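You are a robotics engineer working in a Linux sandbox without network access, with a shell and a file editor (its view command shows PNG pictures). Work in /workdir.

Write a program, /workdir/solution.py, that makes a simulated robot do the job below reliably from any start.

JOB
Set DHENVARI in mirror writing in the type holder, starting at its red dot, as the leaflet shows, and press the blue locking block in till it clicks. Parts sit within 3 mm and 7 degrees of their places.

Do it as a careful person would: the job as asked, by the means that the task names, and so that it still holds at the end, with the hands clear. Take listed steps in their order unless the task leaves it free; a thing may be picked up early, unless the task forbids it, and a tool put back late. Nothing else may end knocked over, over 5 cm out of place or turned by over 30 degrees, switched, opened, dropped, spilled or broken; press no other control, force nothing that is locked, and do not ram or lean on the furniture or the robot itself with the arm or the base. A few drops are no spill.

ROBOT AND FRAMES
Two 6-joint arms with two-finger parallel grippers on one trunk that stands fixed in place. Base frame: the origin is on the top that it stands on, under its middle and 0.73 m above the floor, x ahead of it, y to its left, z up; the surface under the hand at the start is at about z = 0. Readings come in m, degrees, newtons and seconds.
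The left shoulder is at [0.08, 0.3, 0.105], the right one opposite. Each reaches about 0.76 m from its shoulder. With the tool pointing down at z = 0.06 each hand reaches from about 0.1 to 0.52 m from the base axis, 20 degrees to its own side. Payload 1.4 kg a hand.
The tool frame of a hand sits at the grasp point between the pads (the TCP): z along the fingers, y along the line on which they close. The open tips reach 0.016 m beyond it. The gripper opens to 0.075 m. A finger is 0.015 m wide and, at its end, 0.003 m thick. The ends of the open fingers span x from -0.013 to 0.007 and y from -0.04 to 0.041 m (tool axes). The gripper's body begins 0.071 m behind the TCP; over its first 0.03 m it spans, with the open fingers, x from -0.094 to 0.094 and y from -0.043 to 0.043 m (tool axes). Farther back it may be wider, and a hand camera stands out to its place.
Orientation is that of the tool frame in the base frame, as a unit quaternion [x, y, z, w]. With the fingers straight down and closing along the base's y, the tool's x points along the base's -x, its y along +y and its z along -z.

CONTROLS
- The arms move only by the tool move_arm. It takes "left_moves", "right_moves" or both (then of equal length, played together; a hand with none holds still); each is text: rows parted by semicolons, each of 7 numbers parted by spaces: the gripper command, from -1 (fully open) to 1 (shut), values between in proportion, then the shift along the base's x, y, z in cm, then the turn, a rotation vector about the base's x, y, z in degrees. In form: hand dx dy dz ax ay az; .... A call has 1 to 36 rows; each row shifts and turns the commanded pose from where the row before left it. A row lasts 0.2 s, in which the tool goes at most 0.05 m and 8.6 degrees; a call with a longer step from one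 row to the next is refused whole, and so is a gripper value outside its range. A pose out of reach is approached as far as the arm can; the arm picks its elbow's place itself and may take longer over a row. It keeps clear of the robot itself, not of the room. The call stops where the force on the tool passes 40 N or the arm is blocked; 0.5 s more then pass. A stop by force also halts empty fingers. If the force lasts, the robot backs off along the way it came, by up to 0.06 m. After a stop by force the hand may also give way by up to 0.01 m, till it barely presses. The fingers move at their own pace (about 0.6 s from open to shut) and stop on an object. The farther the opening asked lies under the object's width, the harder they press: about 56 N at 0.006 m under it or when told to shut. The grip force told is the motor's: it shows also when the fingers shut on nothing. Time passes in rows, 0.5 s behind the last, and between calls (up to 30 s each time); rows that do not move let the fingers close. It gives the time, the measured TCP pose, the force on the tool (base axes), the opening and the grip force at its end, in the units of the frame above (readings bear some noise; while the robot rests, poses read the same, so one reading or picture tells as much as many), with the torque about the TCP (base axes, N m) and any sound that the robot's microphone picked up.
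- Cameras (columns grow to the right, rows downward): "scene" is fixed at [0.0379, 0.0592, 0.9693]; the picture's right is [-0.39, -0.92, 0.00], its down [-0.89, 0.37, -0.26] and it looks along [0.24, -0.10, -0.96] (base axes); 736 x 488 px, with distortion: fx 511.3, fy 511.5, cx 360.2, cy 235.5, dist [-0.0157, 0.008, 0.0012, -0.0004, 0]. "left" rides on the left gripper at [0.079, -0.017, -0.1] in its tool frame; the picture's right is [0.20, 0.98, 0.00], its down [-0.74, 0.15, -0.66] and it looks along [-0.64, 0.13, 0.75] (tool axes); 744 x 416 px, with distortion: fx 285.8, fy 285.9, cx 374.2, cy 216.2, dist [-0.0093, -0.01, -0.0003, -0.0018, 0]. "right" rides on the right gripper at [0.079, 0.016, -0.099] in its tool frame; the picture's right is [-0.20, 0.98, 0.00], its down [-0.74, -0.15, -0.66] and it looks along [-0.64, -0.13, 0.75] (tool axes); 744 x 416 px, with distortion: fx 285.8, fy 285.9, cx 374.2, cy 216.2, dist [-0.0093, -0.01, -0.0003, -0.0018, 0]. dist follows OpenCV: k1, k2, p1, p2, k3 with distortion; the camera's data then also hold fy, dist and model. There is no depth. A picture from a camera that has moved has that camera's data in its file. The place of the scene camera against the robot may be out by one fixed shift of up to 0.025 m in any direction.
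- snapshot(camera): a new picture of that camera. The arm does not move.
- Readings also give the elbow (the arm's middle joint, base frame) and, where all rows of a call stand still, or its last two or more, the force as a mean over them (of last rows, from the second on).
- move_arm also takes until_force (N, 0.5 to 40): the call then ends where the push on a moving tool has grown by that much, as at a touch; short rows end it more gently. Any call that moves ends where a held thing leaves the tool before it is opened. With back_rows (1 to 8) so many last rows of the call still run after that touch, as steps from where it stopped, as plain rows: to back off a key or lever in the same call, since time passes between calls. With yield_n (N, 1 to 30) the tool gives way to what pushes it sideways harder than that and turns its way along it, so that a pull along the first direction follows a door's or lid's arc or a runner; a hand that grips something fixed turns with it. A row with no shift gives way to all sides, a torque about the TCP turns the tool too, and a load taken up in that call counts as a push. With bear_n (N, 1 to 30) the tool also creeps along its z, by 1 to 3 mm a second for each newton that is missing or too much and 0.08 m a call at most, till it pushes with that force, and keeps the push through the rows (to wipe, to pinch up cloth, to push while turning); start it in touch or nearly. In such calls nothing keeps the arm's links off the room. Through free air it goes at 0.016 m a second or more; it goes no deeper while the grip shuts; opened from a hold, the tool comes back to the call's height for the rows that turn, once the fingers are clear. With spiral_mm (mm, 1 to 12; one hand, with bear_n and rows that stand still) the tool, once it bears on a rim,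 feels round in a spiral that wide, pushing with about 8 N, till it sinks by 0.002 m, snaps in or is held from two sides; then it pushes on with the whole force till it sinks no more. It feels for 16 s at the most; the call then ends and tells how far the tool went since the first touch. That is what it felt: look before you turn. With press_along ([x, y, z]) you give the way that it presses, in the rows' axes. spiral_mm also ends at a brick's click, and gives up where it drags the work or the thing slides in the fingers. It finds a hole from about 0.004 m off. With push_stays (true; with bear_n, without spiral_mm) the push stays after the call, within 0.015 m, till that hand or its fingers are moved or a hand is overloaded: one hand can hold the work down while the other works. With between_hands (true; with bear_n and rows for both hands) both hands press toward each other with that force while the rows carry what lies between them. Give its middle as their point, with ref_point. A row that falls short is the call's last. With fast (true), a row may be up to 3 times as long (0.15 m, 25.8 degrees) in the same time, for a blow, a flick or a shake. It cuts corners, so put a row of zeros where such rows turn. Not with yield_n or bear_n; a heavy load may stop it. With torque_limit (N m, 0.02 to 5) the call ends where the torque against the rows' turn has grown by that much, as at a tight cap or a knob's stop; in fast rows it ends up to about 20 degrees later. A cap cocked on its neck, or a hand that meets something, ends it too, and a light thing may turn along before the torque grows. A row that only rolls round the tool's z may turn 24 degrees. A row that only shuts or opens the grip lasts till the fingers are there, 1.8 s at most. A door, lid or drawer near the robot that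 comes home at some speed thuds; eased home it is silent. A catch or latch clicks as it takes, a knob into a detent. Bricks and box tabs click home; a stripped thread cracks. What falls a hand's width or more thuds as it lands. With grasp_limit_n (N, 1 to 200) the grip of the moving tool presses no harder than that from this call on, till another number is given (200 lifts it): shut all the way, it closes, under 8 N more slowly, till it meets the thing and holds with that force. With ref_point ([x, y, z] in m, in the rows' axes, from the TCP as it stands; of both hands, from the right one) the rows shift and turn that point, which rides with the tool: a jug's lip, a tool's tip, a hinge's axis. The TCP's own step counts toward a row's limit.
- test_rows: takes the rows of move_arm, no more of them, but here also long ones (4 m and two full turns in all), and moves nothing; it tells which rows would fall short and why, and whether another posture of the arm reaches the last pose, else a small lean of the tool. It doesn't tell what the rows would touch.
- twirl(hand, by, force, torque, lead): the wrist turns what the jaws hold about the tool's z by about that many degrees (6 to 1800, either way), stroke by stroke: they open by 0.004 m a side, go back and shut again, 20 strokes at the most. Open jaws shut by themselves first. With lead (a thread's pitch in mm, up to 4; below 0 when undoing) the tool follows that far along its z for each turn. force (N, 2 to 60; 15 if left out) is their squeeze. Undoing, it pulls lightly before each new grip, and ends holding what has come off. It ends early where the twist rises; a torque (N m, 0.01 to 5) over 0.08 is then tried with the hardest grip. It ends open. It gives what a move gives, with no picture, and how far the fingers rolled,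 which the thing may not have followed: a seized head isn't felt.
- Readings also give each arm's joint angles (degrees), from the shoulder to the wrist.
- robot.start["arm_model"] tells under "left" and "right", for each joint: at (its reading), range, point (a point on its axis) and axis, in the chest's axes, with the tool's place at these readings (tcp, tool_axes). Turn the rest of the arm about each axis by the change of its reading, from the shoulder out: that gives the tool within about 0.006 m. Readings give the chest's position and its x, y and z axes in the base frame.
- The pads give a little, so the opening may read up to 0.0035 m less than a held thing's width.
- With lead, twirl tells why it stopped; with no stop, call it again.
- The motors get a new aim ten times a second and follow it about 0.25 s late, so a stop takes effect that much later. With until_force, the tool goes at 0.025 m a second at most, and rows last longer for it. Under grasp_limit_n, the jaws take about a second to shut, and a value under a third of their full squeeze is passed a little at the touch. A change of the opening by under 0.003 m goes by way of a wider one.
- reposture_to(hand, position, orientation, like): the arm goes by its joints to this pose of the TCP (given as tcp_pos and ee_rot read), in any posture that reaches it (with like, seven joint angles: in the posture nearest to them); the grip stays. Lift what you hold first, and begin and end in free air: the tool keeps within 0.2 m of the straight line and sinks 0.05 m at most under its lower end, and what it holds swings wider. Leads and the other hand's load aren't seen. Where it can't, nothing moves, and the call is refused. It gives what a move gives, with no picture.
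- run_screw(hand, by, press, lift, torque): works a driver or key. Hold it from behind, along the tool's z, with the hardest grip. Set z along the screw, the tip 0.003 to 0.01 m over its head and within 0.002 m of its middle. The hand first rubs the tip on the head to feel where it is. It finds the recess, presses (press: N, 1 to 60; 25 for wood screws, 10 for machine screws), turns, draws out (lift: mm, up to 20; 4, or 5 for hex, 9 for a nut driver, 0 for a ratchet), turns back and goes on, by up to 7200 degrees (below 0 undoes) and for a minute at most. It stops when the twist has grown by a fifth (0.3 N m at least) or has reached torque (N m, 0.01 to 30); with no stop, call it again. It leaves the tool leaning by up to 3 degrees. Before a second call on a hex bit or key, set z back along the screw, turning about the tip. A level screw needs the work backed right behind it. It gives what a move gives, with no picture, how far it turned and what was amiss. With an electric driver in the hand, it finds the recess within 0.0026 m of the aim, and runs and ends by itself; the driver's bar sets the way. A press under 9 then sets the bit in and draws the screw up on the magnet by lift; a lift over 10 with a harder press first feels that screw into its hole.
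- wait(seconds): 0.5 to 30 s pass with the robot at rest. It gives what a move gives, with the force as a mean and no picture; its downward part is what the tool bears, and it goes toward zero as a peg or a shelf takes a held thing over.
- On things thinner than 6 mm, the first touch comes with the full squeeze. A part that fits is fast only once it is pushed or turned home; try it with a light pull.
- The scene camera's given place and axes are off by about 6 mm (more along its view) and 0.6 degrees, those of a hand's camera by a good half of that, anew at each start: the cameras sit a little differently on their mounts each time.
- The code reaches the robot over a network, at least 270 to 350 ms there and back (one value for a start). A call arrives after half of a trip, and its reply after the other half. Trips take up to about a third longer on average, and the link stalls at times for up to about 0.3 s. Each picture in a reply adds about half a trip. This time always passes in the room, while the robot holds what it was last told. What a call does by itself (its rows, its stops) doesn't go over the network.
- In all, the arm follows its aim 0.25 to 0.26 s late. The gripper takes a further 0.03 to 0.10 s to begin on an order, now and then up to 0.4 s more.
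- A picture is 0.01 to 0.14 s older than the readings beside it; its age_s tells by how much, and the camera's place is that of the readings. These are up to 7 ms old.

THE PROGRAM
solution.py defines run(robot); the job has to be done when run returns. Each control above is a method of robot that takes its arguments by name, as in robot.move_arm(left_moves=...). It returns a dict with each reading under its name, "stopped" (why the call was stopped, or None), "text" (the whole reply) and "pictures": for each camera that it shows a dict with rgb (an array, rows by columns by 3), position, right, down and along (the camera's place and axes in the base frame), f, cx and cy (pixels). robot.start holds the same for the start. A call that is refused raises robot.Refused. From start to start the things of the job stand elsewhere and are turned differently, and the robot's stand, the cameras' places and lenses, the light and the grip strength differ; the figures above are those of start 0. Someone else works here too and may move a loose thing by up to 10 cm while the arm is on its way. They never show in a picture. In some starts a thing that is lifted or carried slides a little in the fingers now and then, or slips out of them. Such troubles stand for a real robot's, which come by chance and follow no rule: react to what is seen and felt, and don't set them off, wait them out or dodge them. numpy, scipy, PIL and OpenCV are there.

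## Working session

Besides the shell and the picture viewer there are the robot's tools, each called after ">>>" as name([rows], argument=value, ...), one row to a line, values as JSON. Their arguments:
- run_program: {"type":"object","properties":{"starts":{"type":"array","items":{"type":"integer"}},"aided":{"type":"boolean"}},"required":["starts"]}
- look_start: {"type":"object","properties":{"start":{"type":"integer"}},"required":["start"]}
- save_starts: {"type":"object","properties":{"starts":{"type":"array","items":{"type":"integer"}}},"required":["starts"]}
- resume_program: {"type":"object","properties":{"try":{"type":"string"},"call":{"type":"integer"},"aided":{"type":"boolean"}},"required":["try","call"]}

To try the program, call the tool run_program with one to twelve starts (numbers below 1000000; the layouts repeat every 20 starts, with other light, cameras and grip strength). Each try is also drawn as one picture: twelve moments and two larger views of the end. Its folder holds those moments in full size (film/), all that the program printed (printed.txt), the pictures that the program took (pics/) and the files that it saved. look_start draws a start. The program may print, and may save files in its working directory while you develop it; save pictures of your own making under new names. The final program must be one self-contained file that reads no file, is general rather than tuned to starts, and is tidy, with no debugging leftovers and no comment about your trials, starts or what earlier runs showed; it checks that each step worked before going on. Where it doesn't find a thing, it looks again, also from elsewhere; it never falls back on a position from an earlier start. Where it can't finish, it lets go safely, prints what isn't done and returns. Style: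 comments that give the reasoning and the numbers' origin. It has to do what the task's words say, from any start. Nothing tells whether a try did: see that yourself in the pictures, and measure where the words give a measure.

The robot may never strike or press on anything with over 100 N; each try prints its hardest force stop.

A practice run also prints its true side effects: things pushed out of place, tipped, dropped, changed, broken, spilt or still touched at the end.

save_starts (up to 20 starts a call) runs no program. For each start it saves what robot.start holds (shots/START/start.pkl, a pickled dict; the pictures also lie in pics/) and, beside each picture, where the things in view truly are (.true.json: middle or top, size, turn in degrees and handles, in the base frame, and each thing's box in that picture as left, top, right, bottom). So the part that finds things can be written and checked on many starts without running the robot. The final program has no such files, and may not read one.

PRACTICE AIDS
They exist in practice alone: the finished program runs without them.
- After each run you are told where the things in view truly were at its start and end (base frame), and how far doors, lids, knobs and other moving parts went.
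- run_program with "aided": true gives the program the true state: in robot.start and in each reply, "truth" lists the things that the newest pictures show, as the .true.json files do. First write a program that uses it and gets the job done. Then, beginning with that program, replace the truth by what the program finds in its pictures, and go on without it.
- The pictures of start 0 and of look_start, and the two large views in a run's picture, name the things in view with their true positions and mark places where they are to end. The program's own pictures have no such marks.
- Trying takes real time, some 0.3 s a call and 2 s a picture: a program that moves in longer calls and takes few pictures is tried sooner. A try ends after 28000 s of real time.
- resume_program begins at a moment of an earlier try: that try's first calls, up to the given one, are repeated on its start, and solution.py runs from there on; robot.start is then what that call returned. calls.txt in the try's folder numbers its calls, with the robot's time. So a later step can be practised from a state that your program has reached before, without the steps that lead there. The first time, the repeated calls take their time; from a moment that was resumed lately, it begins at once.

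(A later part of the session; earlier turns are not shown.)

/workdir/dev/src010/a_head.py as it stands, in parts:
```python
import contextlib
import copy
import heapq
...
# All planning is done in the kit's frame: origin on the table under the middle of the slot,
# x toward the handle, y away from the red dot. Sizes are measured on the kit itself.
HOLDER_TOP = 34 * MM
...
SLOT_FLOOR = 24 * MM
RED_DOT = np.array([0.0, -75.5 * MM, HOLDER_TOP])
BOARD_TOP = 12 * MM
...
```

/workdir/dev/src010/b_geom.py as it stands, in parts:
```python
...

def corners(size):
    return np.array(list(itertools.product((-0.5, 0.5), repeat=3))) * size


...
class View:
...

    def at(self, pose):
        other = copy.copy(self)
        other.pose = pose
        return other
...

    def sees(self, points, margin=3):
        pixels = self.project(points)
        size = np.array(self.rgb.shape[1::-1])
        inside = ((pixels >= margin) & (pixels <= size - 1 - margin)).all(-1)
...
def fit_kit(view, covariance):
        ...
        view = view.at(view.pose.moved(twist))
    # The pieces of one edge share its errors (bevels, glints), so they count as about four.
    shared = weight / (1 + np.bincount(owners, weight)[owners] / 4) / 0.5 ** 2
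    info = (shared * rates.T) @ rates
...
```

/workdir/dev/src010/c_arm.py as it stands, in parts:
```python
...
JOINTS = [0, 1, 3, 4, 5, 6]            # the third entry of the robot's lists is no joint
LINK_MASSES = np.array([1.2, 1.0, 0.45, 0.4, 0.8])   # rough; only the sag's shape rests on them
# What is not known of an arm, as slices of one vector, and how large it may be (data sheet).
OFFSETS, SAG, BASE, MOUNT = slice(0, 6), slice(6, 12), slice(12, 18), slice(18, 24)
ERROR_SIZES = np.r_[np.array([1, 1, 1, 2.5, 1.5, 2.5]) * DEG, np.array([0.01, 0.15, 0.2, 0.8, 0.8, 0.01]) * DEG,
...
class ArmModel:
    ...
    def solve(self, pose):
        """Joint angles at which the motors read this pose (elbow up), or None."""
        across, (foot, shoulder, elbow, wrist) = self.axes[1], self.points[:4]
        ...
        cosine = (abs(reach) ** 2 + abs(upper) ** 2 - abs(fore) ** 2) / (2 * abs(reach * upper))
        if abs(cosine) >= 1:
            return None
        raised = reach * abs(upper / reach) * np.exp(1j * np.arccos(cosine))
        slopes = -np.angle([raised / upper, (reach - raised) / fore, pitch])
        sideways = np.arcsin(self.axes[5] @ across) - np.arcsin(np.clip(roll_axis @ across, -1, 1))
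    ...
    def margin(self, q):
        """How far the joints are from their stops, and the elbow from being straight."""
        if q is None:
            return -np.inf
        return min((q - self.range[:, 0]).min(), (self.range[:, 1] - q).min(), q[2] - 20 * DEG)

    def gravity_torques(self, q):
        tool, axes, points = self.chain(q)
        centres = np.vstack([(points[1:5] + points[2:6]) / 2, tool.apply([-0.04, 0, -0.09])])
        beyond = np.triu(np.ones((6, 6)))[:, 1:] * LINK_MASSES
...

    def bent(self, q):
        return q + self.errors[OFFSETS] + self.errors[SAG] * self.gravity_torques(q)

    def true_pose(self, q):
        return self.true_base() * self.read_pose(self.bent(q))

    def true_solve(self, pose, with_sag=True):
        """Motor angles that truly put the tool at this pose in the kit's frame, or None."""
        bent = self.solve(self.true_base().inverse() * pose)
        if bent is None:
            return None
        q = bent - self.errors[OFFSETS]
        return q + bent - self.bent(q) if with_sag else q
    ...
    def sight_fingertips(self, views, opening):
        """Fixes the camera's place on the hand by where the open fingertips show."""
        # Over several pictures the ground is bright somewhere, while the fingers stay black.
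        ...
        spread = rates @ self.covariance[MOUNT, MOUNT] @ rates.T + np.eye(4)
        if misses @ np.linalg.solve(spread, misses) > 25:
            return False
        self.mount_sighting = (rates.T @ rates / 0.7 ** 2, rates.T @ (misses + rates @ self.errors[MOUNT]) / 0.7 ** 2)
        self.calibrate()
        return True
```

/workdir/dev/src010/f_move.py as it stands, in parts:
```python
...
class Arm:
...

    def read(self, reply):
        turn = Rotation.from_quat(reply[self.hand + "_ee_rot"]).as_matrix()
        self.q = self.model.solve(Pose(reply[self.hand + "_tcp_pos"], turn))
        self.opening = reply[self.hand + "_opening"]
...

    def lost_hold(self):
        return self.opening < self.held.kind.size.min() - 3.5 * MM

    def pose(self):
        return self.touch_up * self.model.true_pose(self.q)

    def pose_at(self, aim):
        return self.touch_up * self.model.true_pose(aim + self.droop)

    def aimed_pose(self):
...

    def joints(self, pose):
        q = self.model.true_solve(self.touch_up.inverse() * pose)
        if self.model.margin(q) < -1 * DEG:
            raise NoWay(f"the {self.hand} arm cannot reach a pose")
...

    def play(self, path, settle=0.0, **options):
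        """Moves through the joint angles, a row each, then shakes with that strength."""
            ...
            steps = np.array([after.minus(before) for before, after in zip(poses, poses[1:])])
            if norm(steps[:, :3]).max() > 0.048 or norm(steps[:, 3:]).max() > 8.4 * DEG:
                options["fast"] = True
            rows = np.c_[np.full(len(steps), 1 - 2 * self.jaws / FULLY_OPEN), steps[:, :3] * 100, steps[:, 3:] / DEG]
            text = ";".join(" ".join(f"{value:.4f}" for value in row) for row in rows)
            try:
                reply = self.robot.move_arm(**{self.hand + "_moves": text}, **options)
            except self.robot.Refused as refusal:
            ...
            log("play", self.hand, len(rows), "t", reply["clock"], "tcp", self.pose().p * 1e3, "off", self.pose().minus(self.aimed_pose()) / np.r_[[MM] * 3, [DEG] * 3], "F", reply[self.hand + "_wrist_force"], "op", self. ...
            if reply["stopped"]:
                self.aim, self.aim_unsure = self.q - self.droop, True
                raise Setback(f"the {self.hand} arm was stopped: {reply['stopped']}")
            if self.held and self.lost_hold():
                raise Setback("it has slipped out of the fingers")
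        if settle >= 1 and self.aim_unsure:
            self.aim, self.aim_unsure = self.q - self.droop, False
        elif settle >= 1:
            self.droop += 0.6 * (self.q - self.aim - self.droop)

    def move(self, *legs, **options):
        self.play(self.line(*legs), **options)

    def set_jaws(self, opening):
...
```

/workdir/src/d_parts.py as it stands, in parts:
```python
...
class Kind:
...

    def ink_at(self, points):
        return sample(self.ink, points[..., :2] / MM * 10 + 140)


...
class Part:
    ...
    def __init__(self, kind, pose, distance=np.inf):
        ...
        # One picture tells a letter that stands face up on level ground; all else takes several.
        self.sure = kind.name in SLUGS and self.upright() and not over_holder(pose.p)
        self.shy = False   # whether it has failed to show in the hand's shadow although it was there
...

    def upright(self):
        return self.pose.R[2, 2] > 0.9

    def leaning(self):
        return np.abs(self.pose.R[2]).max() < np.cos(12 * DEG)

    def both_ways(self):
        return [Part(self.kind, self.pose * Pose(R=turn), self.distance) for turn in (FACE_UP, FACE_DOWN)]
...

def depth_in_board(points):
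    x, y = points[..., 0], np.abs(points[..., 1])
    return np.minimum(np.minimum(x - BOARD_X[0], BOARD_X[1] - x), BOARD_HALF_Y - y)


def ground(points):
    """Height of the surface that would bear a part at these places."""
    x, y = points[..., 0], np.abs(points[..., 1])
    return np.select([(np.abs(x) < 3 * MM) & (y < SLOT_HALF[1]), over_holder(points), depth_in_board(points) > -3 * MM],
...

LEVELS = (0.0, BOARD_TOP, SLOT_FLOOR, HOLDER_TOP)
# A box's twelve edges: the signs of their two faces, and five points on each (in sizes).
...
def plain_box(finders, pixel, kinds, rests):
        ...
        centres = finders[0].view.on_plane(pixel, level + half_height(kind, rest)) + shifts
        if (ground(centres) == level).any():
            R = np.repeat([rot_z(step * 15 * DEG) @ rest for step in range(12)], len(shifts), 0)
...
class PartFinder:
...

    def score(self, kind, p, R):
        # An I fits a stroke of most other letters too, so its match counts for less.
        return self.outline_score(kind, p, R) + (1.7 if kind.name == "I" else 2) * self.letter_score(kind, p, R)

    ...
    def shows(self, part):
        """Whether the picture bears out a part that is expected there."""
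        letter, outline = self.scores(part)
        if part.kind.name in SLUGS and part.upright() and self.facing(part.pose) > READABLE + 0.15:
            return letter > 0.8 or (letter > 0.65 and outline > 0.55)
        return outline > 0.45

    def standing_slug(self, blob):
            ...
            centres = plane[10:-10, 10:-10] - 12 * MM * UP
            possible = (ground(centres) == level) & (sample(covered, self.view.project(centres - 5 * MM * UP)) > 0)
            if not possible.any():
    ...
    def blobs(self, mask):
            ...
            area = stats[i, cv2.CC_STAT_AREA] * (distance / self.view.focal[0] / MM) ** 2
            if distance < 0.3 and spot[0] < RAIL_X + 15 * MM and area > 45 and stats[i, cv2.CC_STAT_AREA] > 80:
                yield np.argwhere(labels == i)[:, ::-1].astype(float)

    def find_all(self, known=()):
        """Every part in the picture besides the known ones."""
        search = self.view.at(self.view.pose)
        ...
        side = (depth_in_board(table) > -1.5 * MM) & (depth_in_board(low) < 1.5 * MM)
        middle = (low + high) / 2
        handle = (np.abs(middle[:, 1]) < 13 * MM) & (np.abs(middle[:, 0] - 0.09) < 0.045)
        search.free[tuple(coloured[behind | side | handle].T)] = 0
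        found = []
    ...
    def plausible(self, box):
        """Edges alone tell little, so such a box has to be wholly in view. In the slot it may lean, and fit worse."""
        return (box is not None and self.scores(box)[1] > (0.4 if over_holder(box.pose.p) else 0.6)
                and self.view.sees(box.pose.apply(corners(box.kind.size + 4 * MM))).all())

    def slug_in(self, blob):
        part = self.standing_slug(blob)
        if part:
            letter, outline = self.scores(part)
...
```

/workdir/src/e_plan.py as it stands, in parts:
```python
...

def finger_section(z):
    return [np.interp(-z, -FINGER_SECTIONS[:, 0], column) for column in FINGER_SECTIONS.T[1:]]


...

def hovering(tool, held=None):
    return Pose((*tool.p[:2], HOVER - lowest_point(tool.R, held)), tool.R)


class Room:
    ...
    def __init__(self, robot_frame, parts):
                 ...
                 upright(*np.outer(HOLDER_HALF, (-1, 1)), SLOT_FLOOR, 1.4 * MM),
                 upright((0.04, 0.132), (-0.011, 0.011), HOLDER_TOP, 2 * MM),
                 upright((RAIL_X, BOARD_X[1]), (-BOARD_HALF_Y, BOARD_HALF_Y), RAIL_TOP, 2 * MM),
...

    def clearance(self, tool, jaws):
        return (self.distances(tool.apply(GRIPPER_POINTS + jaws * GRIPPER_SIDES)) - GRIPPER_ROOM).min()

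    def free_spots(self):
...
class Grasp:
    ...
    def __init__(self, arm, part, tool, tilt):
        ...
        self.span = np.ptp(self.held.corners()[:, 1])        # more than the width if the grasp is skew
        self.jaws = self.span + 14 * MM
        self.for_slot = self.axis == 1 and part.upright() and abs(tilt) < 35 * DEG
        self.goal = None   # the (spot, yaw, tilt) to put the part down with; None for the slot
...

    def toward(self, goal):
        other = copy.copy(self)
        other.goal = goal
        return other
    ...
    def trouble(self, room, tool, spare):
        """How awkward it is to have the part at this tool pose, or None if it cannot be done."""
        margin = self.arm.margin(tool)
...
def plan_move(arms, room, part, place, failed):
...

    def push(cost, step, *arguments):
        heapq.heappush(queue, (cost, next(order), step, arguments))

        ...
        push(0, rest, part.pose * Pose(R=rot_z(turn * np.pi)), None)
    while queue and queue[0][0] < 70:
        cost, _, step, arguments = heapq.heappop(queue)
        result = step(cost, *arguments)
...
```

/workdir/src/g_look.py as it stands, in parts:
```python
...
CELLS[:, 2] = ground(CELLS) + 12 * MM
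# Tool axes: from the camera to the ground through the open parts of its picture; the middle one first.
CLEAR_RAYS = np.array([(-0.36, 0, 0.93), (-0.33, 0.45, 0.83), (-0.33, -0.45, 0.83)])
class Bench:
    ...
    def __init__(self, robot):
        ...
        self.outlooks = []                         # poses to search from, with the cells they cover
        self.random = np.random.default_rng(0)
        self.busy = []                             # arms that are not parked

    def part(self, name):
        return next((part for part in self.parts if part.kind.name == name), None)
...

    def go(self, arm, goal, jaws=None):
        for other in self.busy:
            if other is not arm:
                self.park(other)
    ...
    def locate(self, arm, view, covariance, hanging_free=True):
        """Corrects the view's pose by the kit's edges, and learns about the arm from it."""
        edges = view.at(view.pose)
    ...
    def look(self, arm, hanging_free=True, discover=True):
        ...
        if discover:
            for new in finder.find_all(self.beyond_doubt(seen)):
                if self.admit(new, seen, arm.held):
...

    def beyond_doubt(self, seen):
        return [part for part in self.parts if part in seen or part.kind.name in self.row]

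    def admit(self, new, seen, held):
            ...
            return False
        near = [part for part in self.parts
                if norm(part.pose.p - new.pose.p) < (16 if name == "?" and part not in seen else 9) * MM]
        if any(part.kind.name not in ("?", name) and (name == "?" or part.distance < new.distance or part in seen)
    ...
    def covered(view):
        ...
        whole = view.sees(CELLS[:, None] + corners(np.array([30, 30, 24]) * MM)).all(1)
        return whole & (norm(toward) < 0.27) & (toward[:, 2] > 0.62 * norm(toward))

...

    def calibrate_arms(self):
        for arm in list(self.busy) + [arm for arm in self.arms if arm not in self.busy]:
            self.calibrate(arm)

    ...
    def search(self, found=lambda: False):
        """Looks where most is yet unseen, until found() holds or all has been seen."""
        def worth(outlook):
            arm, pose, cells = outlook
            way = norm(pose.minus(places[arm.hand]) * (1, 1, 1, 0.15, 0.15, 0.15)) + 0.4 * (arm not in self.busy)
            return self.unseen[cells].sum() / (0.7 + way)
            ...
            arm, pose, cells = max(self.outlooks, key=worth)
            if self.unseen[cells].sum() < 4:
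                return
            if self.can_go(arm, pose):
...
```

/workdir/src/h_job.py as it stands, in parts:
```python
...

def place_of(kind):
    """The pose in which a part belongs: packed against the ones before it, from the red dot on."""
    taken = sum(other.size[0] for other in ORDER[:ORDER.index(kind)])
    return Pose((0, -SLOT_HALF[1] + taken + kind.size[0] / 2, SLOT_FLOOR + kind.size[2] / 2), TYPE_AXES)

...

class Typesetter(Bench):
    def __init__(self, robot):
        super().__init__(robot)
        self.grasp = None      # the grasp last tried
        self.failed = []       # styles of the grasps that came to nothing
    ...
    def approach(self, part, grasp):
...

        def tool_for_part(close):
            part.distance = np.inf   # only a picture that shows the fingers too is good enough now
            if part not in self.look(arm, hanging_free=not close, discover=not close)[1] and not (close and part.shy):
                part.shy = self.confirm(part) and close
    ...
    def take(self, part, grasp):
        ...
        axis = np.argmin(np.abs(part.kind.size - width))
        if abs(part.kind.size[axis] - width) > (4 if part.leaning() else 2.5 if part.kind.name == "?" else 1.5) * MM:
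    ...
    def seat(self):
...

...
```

```bash
cd /workdir/dev; cp -r ../src /tmp/src012; python - <<'E'
from ed import *
edit('a_head.py',
("RED_DOT = np", "TYPE_TOP = 48 * MM\nHANDLE_X = (40 * MM, 132 * MM)\nHANDLE_HALF_Y = 11 * MM\nRED_DOT = np"))
edit('c_arm.py',
('"""Joint angles at which the motors read this pose (elbow up), or None."""','"""Joint angles at which the motors read this pose (elbow up; straight if it is too far)."""'),
('''        if abs(cosine) >= 1:
            return None
        raised = reach * abs(upper / reach) * np.exp(1j * np.arccos(cosine))
''','''        raised = reach * abs(upper / reach) * np.exp(1j * np.arccos(np.clip(cosine, -1, 1)))
'''),
('''        """How far the joints are from their stops, and the elbow from being straight."""
        if q is None:
            return -np.inf
        return min((q - self.range[:, 0]).min(), (self.range[:, 1] - q).min(), q[2] - 20 * DEG)
''','''        """How far the joints are from their stops, the elbow from being straight and the wrist from the trunk."""
        # Swung past a right angle with the elbow folded, the wrist comes up against the trunk.
        trunk = max(94 * DEG - abs(q[0]), 125 * DEG - q[2])
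        return min((q - self.range[:, 0]).min(), (self.range[:, 1] - q).min(), q[2] - NEARLY_STRAIGHT, trunk)
'''),
('''        """Motor angles that truly put the tool at this pose in the kit's frame, or None."""
        bent = self.solve(self.true_base().inverse() * pose)
        if bent is None:
            return None
''','''        """Motor angles that truly put the tool at this pose in the kit's frame."""
        bent = self.solve(self.true_base().inverse() * pose)
'''),
("LINK_MASSES =","NEARLY_STRAIGHT = 20 * DEG             # the elbow reads 14 degrees when it is straight\nLINK_MASSES ="))
edit('f_move.py',
('''            if reply["stopped"]:
                self.aim, self.aim_unsure = self.q - self.droop, True
                raise Setback(f"the {self.hand} arm was stopped: {reply['stopped']}")
''','''            # A row that falls short ends the call like a stop, and the aim stays where the arm got to.
            stop = reply["stopped"] or next((reply[key] for key in reply if "out of reach" in key), None)
            if stop:
                self.aim, self.aim_unsure = self.q - self.droop, True
                raise Setback(f"the {self.hand} arm was stopped: {stop}")
'''),
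('''        if settle >= 1 and self.aim_unsure:
            self.aim, self.aim_unsure = self.q - self.droop, False
        elif settle >= 1:
            self.droop += 0.6 * (self.q - self.aim - self.droop)
''','''        miss = self.q - self.aim - self.droop
        if settle >= 1 and (self.aim_unsure or np.abs(miss).max() > 3 * DEG):   # more than weight and friction do
            self.aim, self.aim_unsure = self.q - self.droop, False
        elif settle >= 1:
            self.droop += 0.6 * miss
'''),
('''            if q is None:
                return None
''','''            if q[2] < NEARLY_STRAIGHT - 2 * DEG:
                return None
'''))
edit('d_parts.py',
('''def depth_in_board(points):''','''def over_handle(points, spare=0.0):
    x, y = points[..., 0], np.abs(points[..., 1])
    return (x > HANDLE_X[0] + spare) & (x < HANDLE_X[1] + spare) & (y < HANDLE_HALF_Y + spare)


def depth_in_board(points):'''),
('''    x, y = points[..., 0], np.abs(points[..., 1])
    return np.select([(np.abs(x) < 3 * MM) & (y < SLOT_HALF[1]), over_holder(points), depth_in_board(points) > -3 * MM],
                     [SLOT_FLOOR, HOLDER_TOP, BOARD_TOP], 0.0)
''','''    in_slot = (np.abs(points[..., :2]) < (3 * MM, SLOT_HALF[1])).all(-1)
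    on_holder = over_holder(points) | over_handle(points, -3 * MM)
    return np.select([in_slot, on_holder, depth_in_board(points) > -3 * MM], [SLOT_FLOOR, HOLDER_TOP, BOARD_TOP], 0.0)


def bears(level, points):
    """Whether a part could rest at that height there: on the ground or, if it was dropped, on the set type."""
    return (np.abs(points[..., :2]) < SLOT_HALF).all(-1) if level == TYPE_TOP else ground(points) == level
'''),
("LEVELS = (0.0, BOARD_TOP, SLOT_FLOOR, HOLDER_TOP)","LEVELS = (0.0, BOARD_TOP, SLOT_FLOOR, HOLDER_TOP, TYPE_TOP)"),
("        if (ground(centres) == level).any():","        if bears(level, centres).any():"),
("possible = (ground(centres) == level) & (","possible = bears(level, centres) & ("),
('''    def find_all(self, known=()):
        """Every part in the picture besides the known ones."""''','''    def find_all(self, known, thorough):
        """Every part in the picture besides the known ones; on the handle only in a thorough search."""'''),
('''        middle = (low + high) / 2
        handle = (np.abs(middle[:, 1]) < 13 * MM) & (np.abs(middle[:, 0] - 0.09) < 0.045)
''','''        handle = over_handle((low + high) / 2, 2.5 * MM) & (not thorough)
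'''),
('''    def both_ways(self):''','''    def on_type(self):
        return self.pose.p[2] > TYPE_TOP

    def both_ways(self):'''),
("(0.4 if over_holder(box.pose.p) else 0.6)","(0.4 if ground(box.pose.p) > BOARD_TOP else 0.6)"),
("self.upright() and not over_holder(pose.p)","self.upright() and ground(pose.p) <= BOARD_TOP"))
edit('e_plan.py',
("upright((0.04, 0.132), (-0.011, 0.011), HOLDER_TOP, 2 * MM)","upright(HANDLE_X, (-HANDLE_HALF_Y, HANDLE_HALF_Y), HOLDER_TOP, 2 * MM)"))
edit('g_look.py',
("finder.find_all(self.beyond_doubt(seen))","finder.find_all(self.beyond_doubt(seen), self.thorough)"),
("        self.random = np","        self.thorough = False                      # whether to search the unlikely places too\n        self.random = np"))
edit('h_job.py',
('''        """The part of this kind, or else a slug that has not been read yet, or None."""
        def candidate():
            unread = [part for part in self.parts if part.kind.name == "?" and kind is not BLOCK]
            return self.part(kind.name) or min(unread, key=lambda part: part.sure, default=None)

        for _ in range(3):
''','''        """The part of this kind, or else one that may hide it or has not been read yet, or None."""
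        def candidate():
            others = [part for part in self.parts if part.on_type() or (part.kind.name == "?" and kind is not BLOCK)]
            return self.part(kind.name) or min(others, key=lambda part: (not part.on_type(), part.sure), default=None)

        for searches in range(3):
            self.thorough = searches > 0
'''),
('''        in_the_way = [other for other in self.parts if other is not part and other.kind.name not in self.row
                      and (np.abs(other.pose.p - place) < (0.035, 0.04, 1)).all()]
''','''        in_the_way = [other for other in self.parts if other.on_type()] or [
            other for other in self.parts if other is not part and other.kind.name not in self.row
            and (np.abs(other.pose.p - place) < (0.035, 0.04, 1)).all()]
'''))
E
cd ..; grep -n "None" src/c_arm.py src/f_move.py | head -30; python dev/build.py dev; export OMP_NUM_THREADS=1 OPENBLAS_NUM_THREADS=1; cat dev/lib.py | head -30; (timeout 550 python dev/t10.py 0 1 2 3 4 5 6 7 8 9 > /tmp/a.txt 2>&1 &  timeout 550 python dev/t10.py 10 11 12 13 14 15 16 17 18 19 > /tmp/b.txt 2>&1; wait); cat /tmp/a.txt /tmp/b.txt
```

```text
src/c_arm.py:24:        self.axes = axes * (signs / norm(axes))[:, None]
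src/c_arm.py:27:        self.range = np.sort(np.radians(model["range"])[JOINTS] * signs[:, None])
src/c_arm.py:86:        levers = beyond @ centres - beyond.sum(1)[:, None] * points
src/c_arm.py:146:            window = cv2.resize(cv2.getRectSubPix(grey, (61, 61), tuple(pixel)), None, fx=4, fy=4,
src/f_move.py:25:        self.held = None             # the part between the fingers, in tool axes
src/f_move.py:91:            stop = reply["stopped"] or next((reply[key] for key in reply if "out of reach" in key), None)
src/f_move.py:120:        """Joint angles from one posture to another, no lower than the height of transit; or None."""
src/f_move.py:134:                return None
src/f_move.py:139:        """The arc between two postures that keeps the clearest of things, or None if all would touch."""
src/f_move.py:147:        best, best_free = None, min(enough - 2 * MM, -2 * MM)
src/f_move.py:157:    def travel(self, goal, room, jaws=None):
src/f_move.py:161:        if jaws is not None:
2009 lines
import glob,pickle,sys,time
sys.path.insert(0,'/workdir/dev')
from mont import mont
def log(*a): pass
log_once=log_parts=log_picture=log
for f in sorted(glob.glob('/workdir/src/*.py')): exec(compile(open(f).read(),f,'exec'))
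np.set_printoptions(precision=2,suppress=True,linewidth=190)
def load(d):
    st,L=pickle.load(open(f'/workdir/runs/{d}/log.pkl','rb'))
    S=[dict(cam=e[1],pic=e[2]['pictures'][e[1]],truth=e[2].get('truth'),rd=e[3]) for e in L if e[0]=='snap']
    return st,L,S
def bgr(v): return np.ascontiguousarray(v.rgb[:,:,::-1])
def dline(im,v,a,b,col=(0,255,255),k=1):
    P=np.linspace(a,b,40);ok=((P-v.pose.p)@v.pose.R)[:,2]>0.03
    uv=(v.project(P[ok])+0.5)*k-0.5
    if len(uv)>1: cv2.polylines(im,[np.round(uv*16).astype(np.int32)],False,col,1,cv2.LINE_AA,4)
0 11 D:l0L H:l0L E~:l14,l41,l0L N:r0L V:l0L A:l-14 R:r0L I:r0L b:r-14 31s
1 12 D:l0L H:l0L E:l0L N~:l0,r41,r0L V:r-27 A:l-14 R:r0,l0L I:l0L b:r-14 47s
2 12 D~:l14n,l-41,l0L H:l0 E:l0 N:l-14 V:r0,l0 A:l14L R:l14L I:l0 b:l-27 31s
3 11 D:l0nL H:l-14 E:l0 N:l0 V:l0 A:l0 R:r0,l0 I:r-27 b~:r-41,l0 22s
4 11 D:l14L H:l0 E:*l-27n,r-14L N:l0 V:r0,l0 A:l0 R:r-14L I:l0 b:r-27 8s
5 10 D:l0 H:l0 E:l0 N:l-27 V:l27 A:l0 R:l-14 I:l0 b:r0,l0 4s
6 14 D:l0,l0L H~:l-41!h,l0L E:l0L N:r-14 V:l0L A:l0L R:r0,r0L I~:r0,r41,r0L b:r-14 71s
7 10 D:r-14 H:l0 E:l14L N:r-14L V:l0 A:l-27 R:r0,l0 I:l0 b:l-14 3s
8 8 D:l0 E:l0 N:l-27 V:r-27 A:l0 R:r-27L I:l0 b:l-27 3s
9 10 D:l-14 H:l0L E:l0L N:l0L V:r14,r0L A:l0L R:r0L I:l0L b:r-14 3s
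10 12 D:l0L H:l0L E:r0,r0L N:l0L V:r0L A:l0,l0L R~:l-41,r0L I:l0L b:r-14 13s
11 10 D:l0L H:l-14 E:r-27 N:r0L V:r0L A:l0,l0L R:r-27 I:l0L b:r-14 5s
12 11 D:l-14,l0L H:*l-27,l0 E:l0 N:l0 V:r-14L A:l0 R:l14L I:l0 b:r-27 12s
13 10 D:r0 H:l0L E:r0 N:r0 V:l0L A:l0,l0L R:r0L I:l0L b:r0L 5s
14 11 D:l0,l0L H:l0L E:r0,r0L N:r0L V:r0L A:r0L R:r-14 I:l0L b:r-14 4s
15 11 D:l-14L H:l-14 E:l0L N:r0L V:r0L A:l0,l0L R:r0,r0L I:l0L b:r-14 6s
16 13 D:l0L H:l-14 E~:r-41,r-14L N:r-14L V:r14,l0 A:l0 R:l-14 I:l-14 b~:*r14n,r-41,l0 46s
17 15 D:l0L H~:l0,l41!h,l0L E~:l14,l41!h,l0L N:l0L V:r0,r0L A:l0,l0L R:r0L I:l0L b:r-14 71s
18 13 D:l0L H:l0L E:l0,l0L N:l0L V:r0,l0L A:l0,l0 R:r0,l0 I:l0 b:r-14L 6s
19 10 D:l0 H:l0 E:l-27,l0 N:l-27 V:l0 A:l0 R:l14L I:l0 b:l-27 4s
```

```bash
cd /workdir; python dev/build.py final; awk 'length>120{print FILENAME":"FNR": "length": "$0}' solution.py; python - <<'E'
import ast,re,collections
s=open('solution.py').read();t=ast.parse(s)
names=collections.Counter(re.findall(r'[A-Za-z_][A-Za-z_0-9]*',s))
defs=set()
for n in ast.walk(t):
    if isinstance(n,(ast.FunctionDef,ast.ClassDef)): defs.add(n.name)
    if isinstance(n,ast.Name) and isinstance(n.ctx,ast.Store): defs.add(n.id)
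    if isinstance(n,ast.Attribute) and isinstance(n.ctx,ast.Store): defs.add(n.attr)
print([d for d in defs if names[d]==1])
# unused locals
for f in ast.walk(t):
    if isinstance(f,ast.FunctionDef):
        st={n.id for n in ast.walk(f) if isinstance(n,ast.Name) and isinstance(n.ctx,ast.Store)}|{a.arg for a in f.args.args}
        ld={n.id for n in ast.walk(f) if isinstance(n,ast.Name) and isinstance(n.ctx,ast.Load)}
        u=st-ld-{'_','self'}
        if u: print(f.name,u)
print([f.name for f in ast.walk(t) if isinstance(f,(ast.FunctionDef,ast.ClassDef)) and not ast.get_docstring(f)])
E
```

```text
1939 lines
solution.py:341: 131:         self.centre = self.tool.inverse().apply(self.points[5] + self.axes[5] * ((self.points[4] - self.points[5]) @ self.axes[5]))
solution.py:784: 123:         light, ink = [values * weight - (slope @ inverse @ ((values * weight)[:, None] @ slope).transpose(0, 2, 1))[..., 0]
solution.py:861: 123:             boxes = [plain_box([self], blob.mean(0), [BLOCK], RESTS) for blob in self.blobs(self.blue * search.free > 0.5)]
solution.py:1139: 124:     for arm, step, tilt, aside, depth in itertools.product(arms, range(36), (0, -14, 14, -27, 27, -38), (0, -4, 4), depths):
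solution.py:1432: 124:         if norm(view.pose.p - part.pose.p) > 0.27 or view.sees(part.pose.apply(EDGE_POINTS * part.kind.size)).mean() < 0.45:
['run', '__mul__']
['rot', 'rot_z', 'rotvec', 'cross_matrix', 'norm', 'corners', 'oval', 'half_height', 'over_holder', 'over_handle', 'depth_in_board', 'finger_section', 'lowest_fingertip', 'hovering', 'Typesetter', 'run', '__init__', '__mul__', 'inverse', 'apply', 'shifted', '__init__', 'at', 'project', 'rays', 'sees', '__init__', 'read_pose', 'gravity_torques', 'true_mount', 'bent', 'true_pose', '__init__', 'ink_at', '__init__', 'corners', 'upright', 'leaning', 'on_type', 'both_ways', 'quality', 'likelihood', '__init__', 'score', 'slug_in', '__init__', 'clearance', '__init__', 'toward', 'push', 'rest', 'take', 'put', '__init__', 'read', 'lost_hold', 'pose', 'pose_at', 'aimed_pose', 'margin', 'joints', 'move', '__init__', 'part', 'room', 'go', 'beyond_doubt', 'can_look', 'calibrate_arms', '__init__', 'upright', 'margin', 'clearance', 'cost', 'worth', 'tool_for_part', 'tool', 'candidate']
```

```bash
cd /workdir/dev; python - <<'E'
from ed import *
edit('a_head.py',
("import contextlib\n",'''"""Sets DHENVARI in mirror writing in the type holder and presses the locking block home.

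The slot is 1.4 mm wider than a slug, while the arms' readings are off by millimetres and degrees.
So the holder itself is the measuring standard:
1. A hand camera finds the red dot. Pictures of the kit's straight edges calibrate each arm, and
   every later picture is tied to those edges again.
2. Parts are found by colour, and measured by fitting a box and a letter to the picture.
3. Each part is gripped across the line of type, if need be after being stood up or handed on.
   It is slid into the slot at a slant, so that the walls guide the soft arm, and pushed toward
   the dot. The block comes last and is pressed until its catch is heard.
4. Each grip is checked by the jaws' opening and each placing by a picture. After a setback the
   part is sought afresh, so one that was moved or dropped is dealt with like any other.

Lengths are in metres and angles in radians, unless said otherwise.
"""
import contextlib
'''),
("# x toward the handle, y away from the red dot. Sizes are measured on the kit itself.","# x toward the handle, y away from the red dot. The sizes are measured in pictures of the kit."),
("TYPE_TOP = 48 * MM\n","TYPE_TOP = SLOT_FLOOR + 24 * MM\n"))
edit('b_geom.py',
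('''def corners(size):
''','''def corners(size):
    """The eight corners of a box about the origin."""
'''),
('''    def at(self, pose):
''','''    def at(self, pose):
        """The same picture with the camera at another pose."""
'''),
('''    def sees(self, points, margin=3):
''','''    def sees(self, points, margin=3):
        """Which points lie that many pixels inside the picture and are not hidden."""
'''),
('''    random = np.random.default_rng(0)
    for stage in range(3):
''','''    random = np.random.default_rng(0)
    # First a wide search from many guesses, 3.5 standard deviations far; then two narrow ones.
    for stage in range(3):
'''),
("    # The pieces of one edge share its errors (bevels, glints), so they count as about four.\n",
 "    # A piece is good to half a pixel. Those of one edge share its errors (bevels, glints), so\n    # together they count as four at most.\n"))
edit('c_arm.py',
('''        self.centre = self.tool.inverse().apply(self.points[5] + self.axes[5] * ((self.points[4] - self.points[5]) @ self.axes[5]))
''','''        along = (self.points[4] - self.points[5]) @ self.axes[5]
        self.centre = self.tool.inverse().apply(self.points[5] + along * self.axes[5])
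'''),
("LINK_MASSES = np.array([1.2, 1.0, 0.45, 0.4, 0.8])   # rough; only the sag's shape rests on them\n","LINK_MASSES = np.array([1.2, 1.0, 0.45, 0.4, 0.8])   # kg, rough; only the sag's shape rests on them\n"),
("# What is not known of an arm, as slices of one vector, and how large it may be (data sheet).\n",
 "# What is not known of an arm, as slices of one vector: its joints' zero points, their sag per N m,\n# the place of its foot and of its camera. The sizes add up to the data sheet's 2 to 6 degrees.\n"),
('''    def gravity_torques(self, q):
''','''    def gravity_torques(self, q):
        """The torque of the arm's own weight about each joint."""
'''),
('''    def bent(self, q):
''','''    def bent(self, q):
        """The joints' true angles at these motor angles."""
'''),
('''    def true_pose(self, q):
''','''    def true_pose(self, q):
        """Where the tool truly is in the kit's frame."""
'''),
('''        if misses @ np.linalg.solve(spread, misses) > 25:
            return False
        self.mount_sighting = (rates.T @ rates / 0.7 ** 2, rates.T @ (misses + rates @ self.errors[MOUNT]) / 0.7 ** 2)
''','''        if misses @ np.linalg.solve(spread, misses) > 5 ** 2:   # five standard deviations: not the fingers
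            return False
        weighted = rates.T / 0.7 ** 2   # a tip is found to 0.7 pixels
        self.mount_sighting = (weighted @ rates, weighted @ (misses + rates @ self.errors[MOUNT]))
'''),
('''"""Fixes the camera's place on the hand by where the open fingertips show."""''','''"""Fixes the camera's place on the hand by where the open fingertips show; tells whether they do."""'''))
edit('d_parts.py',
('''        light, ink = [values * weight - (slope @ inverse @ ((values * weight)[:, None] @ slope).transpose(0, 2, 1))[..., 0]
                      for values in (sample(self.light, self.view.project(points)), shown)]
''','''        light, ink = [values - (slope @ inverse @ (values[:, None] @ slope).transpose(0, 2, 1))[..., 0]
                      for values in (sample(self.light, self.view.project(points)) * weight, shown * weight)]
'''),
('''            boxes = [plain_box([self], blob.mean(0), [BLOCK], RESTS) for blob in self.blobs(self.blue * search.free > 0.5)]
''','''            blobs = self.blobs(self.blue * search.free > 0.5)
            boxes = [plain_box([self], blob.mean(0), [BLOCK], RESTS) for blob in blobs]
'''),
('''    def ink_at(self, points):
''','''    def ink_at(self, points):
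        """How much of the letter (0 to 1) lies over these points of the part."""
'''),
('''    def upright(self):
''','''    def upright(self):
        """Whether its face looks up (within 25 degrees)."""
'''),
('''    def leaning(self):
''','''    def leaning(self):
        """Whether it rests on no face, by more than pictures may be out."""
'''),
('''    def on_type(self):
''','''    def on_type(self):
        """Whether it has fallen on top of the set type."""
'''),
('''    def both_ways(self):
''','''    def both_ways(self):
        """The same box with either end as its face."""
'''),
('''def over_handle(points, spare=0.0):
    x, y = points[..., 0], np.abs(points[..., 1])
    return (x > HANDLE_X[0] + spare) & (x < HANDLE_X[1] + spare) & (y < HANDLE_HALF_Y + spare)
''','''def over_handle(points, wider=0.0):
    x, y = points[..., 0], np.abs(points[..., 1])
    return (x > HANDLE_X[0]) & (x < HANDLE_X[1] + wider) & (y < HANDLE_HALF_Y + wider)
'''),
('''def depth_in_board(points):
''','''def depth_in_board(points):
    """How far these places lie inside the board's outline."""
'''),
('''    """Height of the surface that would bear a part at these places."""
''','''    """Height of the surface that would bear a part at these places (known to some 3 mm)."""
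'''),
('''    def score(self, kind, p, R):
''','''    def score(self, kind, p, R):
        """For each pose, outline and letter together; the letter tells more, so it counts twice."""
'''),
('''        letter, outline = self.scores(part)
        if part.kind.name in SLUGS and part.upright() and self.facing(part.pose) > READABLE + 0.15:
''','''        letter, outline = self.scores(part)
        # The right letter scores over 0.8 unless it is shaded. Neighbours in the row hide the outline.
        if part.kind.name in SLUGS and part.upright() and self.facing(part.pose) > READABLE + 0.15:
'''),
('''            if distance < 0.3 and spot[0]''','''            # The smallest face has 160 square mm, and shadow may take two thirds of its colour.
            if distance < 0.3 and spot[0]'''),
('''        """Edges alone tell little, so such a box has to be wholly in view. In the slot it may lean, and fit worse."""''',
 '''        """Edges alone tell little, so a box has to be wholly in view. On the holder it may lean, and fit worse."""'''),
('''    def slug_in(self, blob):
''','''    def slug_in(self, blob):
        """The slug in this blob: read if it stands face up, else as a plain box; or None."""
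'''))
edit('e_plan.py',
('''    for arm, step, tilt, aside, depth in itertools.product(arms, range(36), (0, -14, 14, -27, 27, -38), (0, -4, 4), depths):
''','''    tilts = (0, -14, 14, -27, 27, -38)
    for arm, step, tilt, aside, depth in itertools.product(arms, range(36), tilts, (0, -4, 4), depths):
'''),
('''def finger_section(z):
''','''def finger_section(z):
    """A finger's extent in x and its thickness at this z of the tool."""
'''),
('''def hovering(tool, held=None):
''','''def hovering(tool, held=None):
    """The pose over this one at the height of transit."""
'''),
('''    def clearance(self, tool, jaws):
''','''    def clearance(self, tool, jaws):
        """The least distance of the gripper from the boxes, at this pose and opening."""
'''),
('''    def toward(self, goal):
''','''    def toward(self, goal):
        """The same grasp for putting the part down with this goal."""
'''),
("        self.jaws = self.span + 14 * MM\n","        self.jaws = self.span + 14 * MM                      # 7 mm a side allow for the arm's errors\n"),
('''        """How awkward it is to have the part at this tool pose, or None if it cannot be done."""''',
 '''        """The cost of having the part at this tool pose and the opening to use, or None if it cannot be done."""'''),
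('''    def push(cost, step, *arguments):
''','''    # The cheapest way is found by Dijkstra's search over three steps: rest, take and put.
    def push(cost, step, *arguments):
'''),
("    while queue and queue[0][0] < 70:\n","    while queue and queue[0][0] < 70:   # some four moves\n"))
edit('f_move.py',
('''    def read(self, reply):
''','''    def read(self, reply):
        """Takes over the readings of a reply."""
'''),
('''    def lost_hold(self):
        return self.opening < self.held.kind.size.min() - 3.5 * MM
''','''    def lost_hold(self):
        """Whether the jaws have shut farther than the pads' give (3.5 mm, data sheet) can explain."""
        return self.opening < self.held.kind.size.min() - 3.5 * MM
'''),
('''    def pose(self):
''','''    def pose(self):
        """Where the tool truly is in the kit's frame."""
'''),
('''    def pose_at(self, aim):
''','''    def pose_at(self, aim):
        """Where the tool would come to rest with this aim."""
'''),
('''    def joints(self, pose):
''','''    def joints(self, pose):
        """The aim with which the tool comes to rest at this pose."""
'''),
('''            if norm(steps[:, :3]).max() > 0.048 or norm(steps[:, 3:]).max() > 8.4 * DEG:
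                options["fast"] = True
''','''            # A call takes 36 rows, and a plain row 0.05 m and 8.6 degrees.
            fast = bool(norm(steps[:, :3]).max() > 0.048 or norm(steps[:, 3:]).max() > 8.4 * DEG)
'''),
('def play(self, path, settle=0.0, **options):','def play(self, path, settle=0.0):'),
('''**{self.hand + "_moves": text}, **options)''','''**{self.hand + "_moves": text}, fast=fast)'''),
('''    def move(self, *legs, **options):
        self.play(self.line(*legs), **options)
''','''    def move(self, *legs, settle=0.0):
        self.play(self.line(*legs), settle)
'''))
edit('g_look.py',
('''        if norm(view.pose.p - part.pose.p) > 0.27 or view.sees(part.pose.apply(EDGE_POINTS * part.kind.size)).mean() < 0.45:
''','''        in_view = view.sees(part.pose.apply(EDGE_POINTS * part.kind.size)).mean()
        if norm(view.pose.p - part.pose.p) > SIGHT or in_view < 0.45:
'''),
("(norm(toward) < 0.27) & (toward[:, 2] > 0.62 * norm(toward))","(norm(toward) < SIGHT) & (toward[:, 2] > np.sin(38 * DEG) * norm(toward))"),
("# Tool axes: from the camera to","SIGHT = 0.27   # beyond this distance a pixel covers a millimetre, and letters run together\n# Tool axes: from the camera to"),
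('''    def go(self, arm, goal, jaws=None):
''','''    def go(self, arm, goal, jaws=None):
        """Takes an arm to a pose, after the other one has made room."""
'''),
('''    def beyond_doubt(self, seen):
''','''    def beyond_doubt(self, seen):
        """The parts that have just been seen or sit in the row."""
'''),
('''        """Corrects the view's pose by the kit's edges, and learns about the arm from it."""''',
 '''        """Corrects the view's pose by the kit's edges, if half of them match, and learns about the arm from it."""'''),
('''        near = [part for part in self.parts
''','''        # The middles of two parts are 11 mm apart at least; an unread box may be some mm off besides.
        near = [part for part in self.parts
'''),
('''    def calibrate_arms(self):
''','''    def calibrate_arms(self):
        """Calibrates both arms, first the one that is over the holder."""
'''),
('''        def worth(outlook):
''','''        def worth(outlook):
            """Unseen cells for the way to go; a picture takes as long as 0.7 m, a change of arms as 0.4 m."""
'''),
("            if self.unseen[cells].sum() < 4:\n","            if self.unseen[cells].sum() < 4:   # stray cells only, which the next search's grid takes in\n"))
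edit('h_job.py',
('''class Typesetter(Bench):
''','''class Typesetter(Bench):
    """The job itself: takes the parts one by one, sets them and checks the row."""

'''),
('''        def tool_for_part(close):
''','''        def tool_for_part(close):
            """The tool's pose for the grasp by a new picture; over 10 mm or 14 degrees off, it needs a new plan."""
'''),
('''        if abs(part.kind.size[axis] - width) > (4 if part.leaning() else 2.5 if part.kind.name == "?" else 1.5) * MM:
''','''        # Unread slugs stand for widths of 13 to 16 mm, and a leaning part is seldom met square.
        if abs(part.kind.size[axis] - width) > (4 if part.leaning() else 2.5 if part.kind.name == "?" else 1.5) * MM:
'''),
('''        gap = 4 if kind is BLOCK else 6
''','''        gap = 4 if kind is BLOCK else 6   # mm from the part before it: twice the arm's error or more
'''),
('''        for _ in range(160):   # a smooth job takes 15 to 30 steps
''','''        for _ in range(MOST_STEPS):
'''),
("and setbacks < 40 and","and setbacks < MOST_SETBACKS and"),
("\n\n\ndef place_of(kind):","\nMOST_STEPS = 160     # five times what nine parts need if each is read, turned and set\nMOST_SETBACKS = 40   # four for each part and a few for the looking\n\n\ndef place_of(kind):"),
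('''            except Setback as setback:
                setbacks += 1
                log("SETBACK", kind.name, setback)
''','''            except (Setback, ValueError, cv2.error) as setback:   # the latter two: a picture that gives no fit
                setbacks += 1
                log("SETBACK", kind.name, setback, "" if isinstance(setback, Setback) else _tb.format_exc())
'''),
('''        if self.grasp:
            with contextlib.suppress(Setback):
                self.free_hand()
        for arm in self.busy:
''','''        for _ in range(3 if self.grasp else 0):
            with contextlib.suppress(Setback):
                self.free_hand()
        for arm in self.busy:
'''),
('''def run(robot):
    setter = Typesetter(robot)
    try:
        setter.work()
    finally:
        setter.withdraw()
''','''def run(robot):
    """Does the job, takes the hands clear in any case, and says how far it got."""
    setter = Typesetter(robot)
    for stage in (setter.work, setter.withdraw):
        try:
            stage()
        except Exception as error:
            log("ERROR", _tb.format_exc())
            print(f"Cannot go on: {error!r}")
'''))
E
cd ..; python dev/build.py final; awk 'length>120{print FILENAME":"FNR": "length": "$0}' solution.py; grep -n "options\|_tb\|log(" solution.py | head -30
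```

```text
2002 lines
158:        return np.log(self.rgb.astype(np.float32) + offset)
754:        self.light = np.log(cv2.GaussianBlur(view.rgb.astype(np.float32).mean(-1), (0, 0), 0.6) + 40)
1178:    options = []
1193:                options.append((cost, grasp))
1194:    for _, grasp in sorted(options, key=lambda option: option[0])[:10]:
1639:        options = []
1644:                options += [(norm(side - wanted) + 0.3 * abs(ray[1]) + 0.25 * (arm not in self.busy), arm, R, ray)
1647:        for _, arm, R, ray in sorted(options, key=lambda option: option[0]):
```

```bash
cd /workdir; python dev/build.py dev; rm -rf /tmp/src013; cp -r src /tmp/src013
```

```text
2073 lines
```

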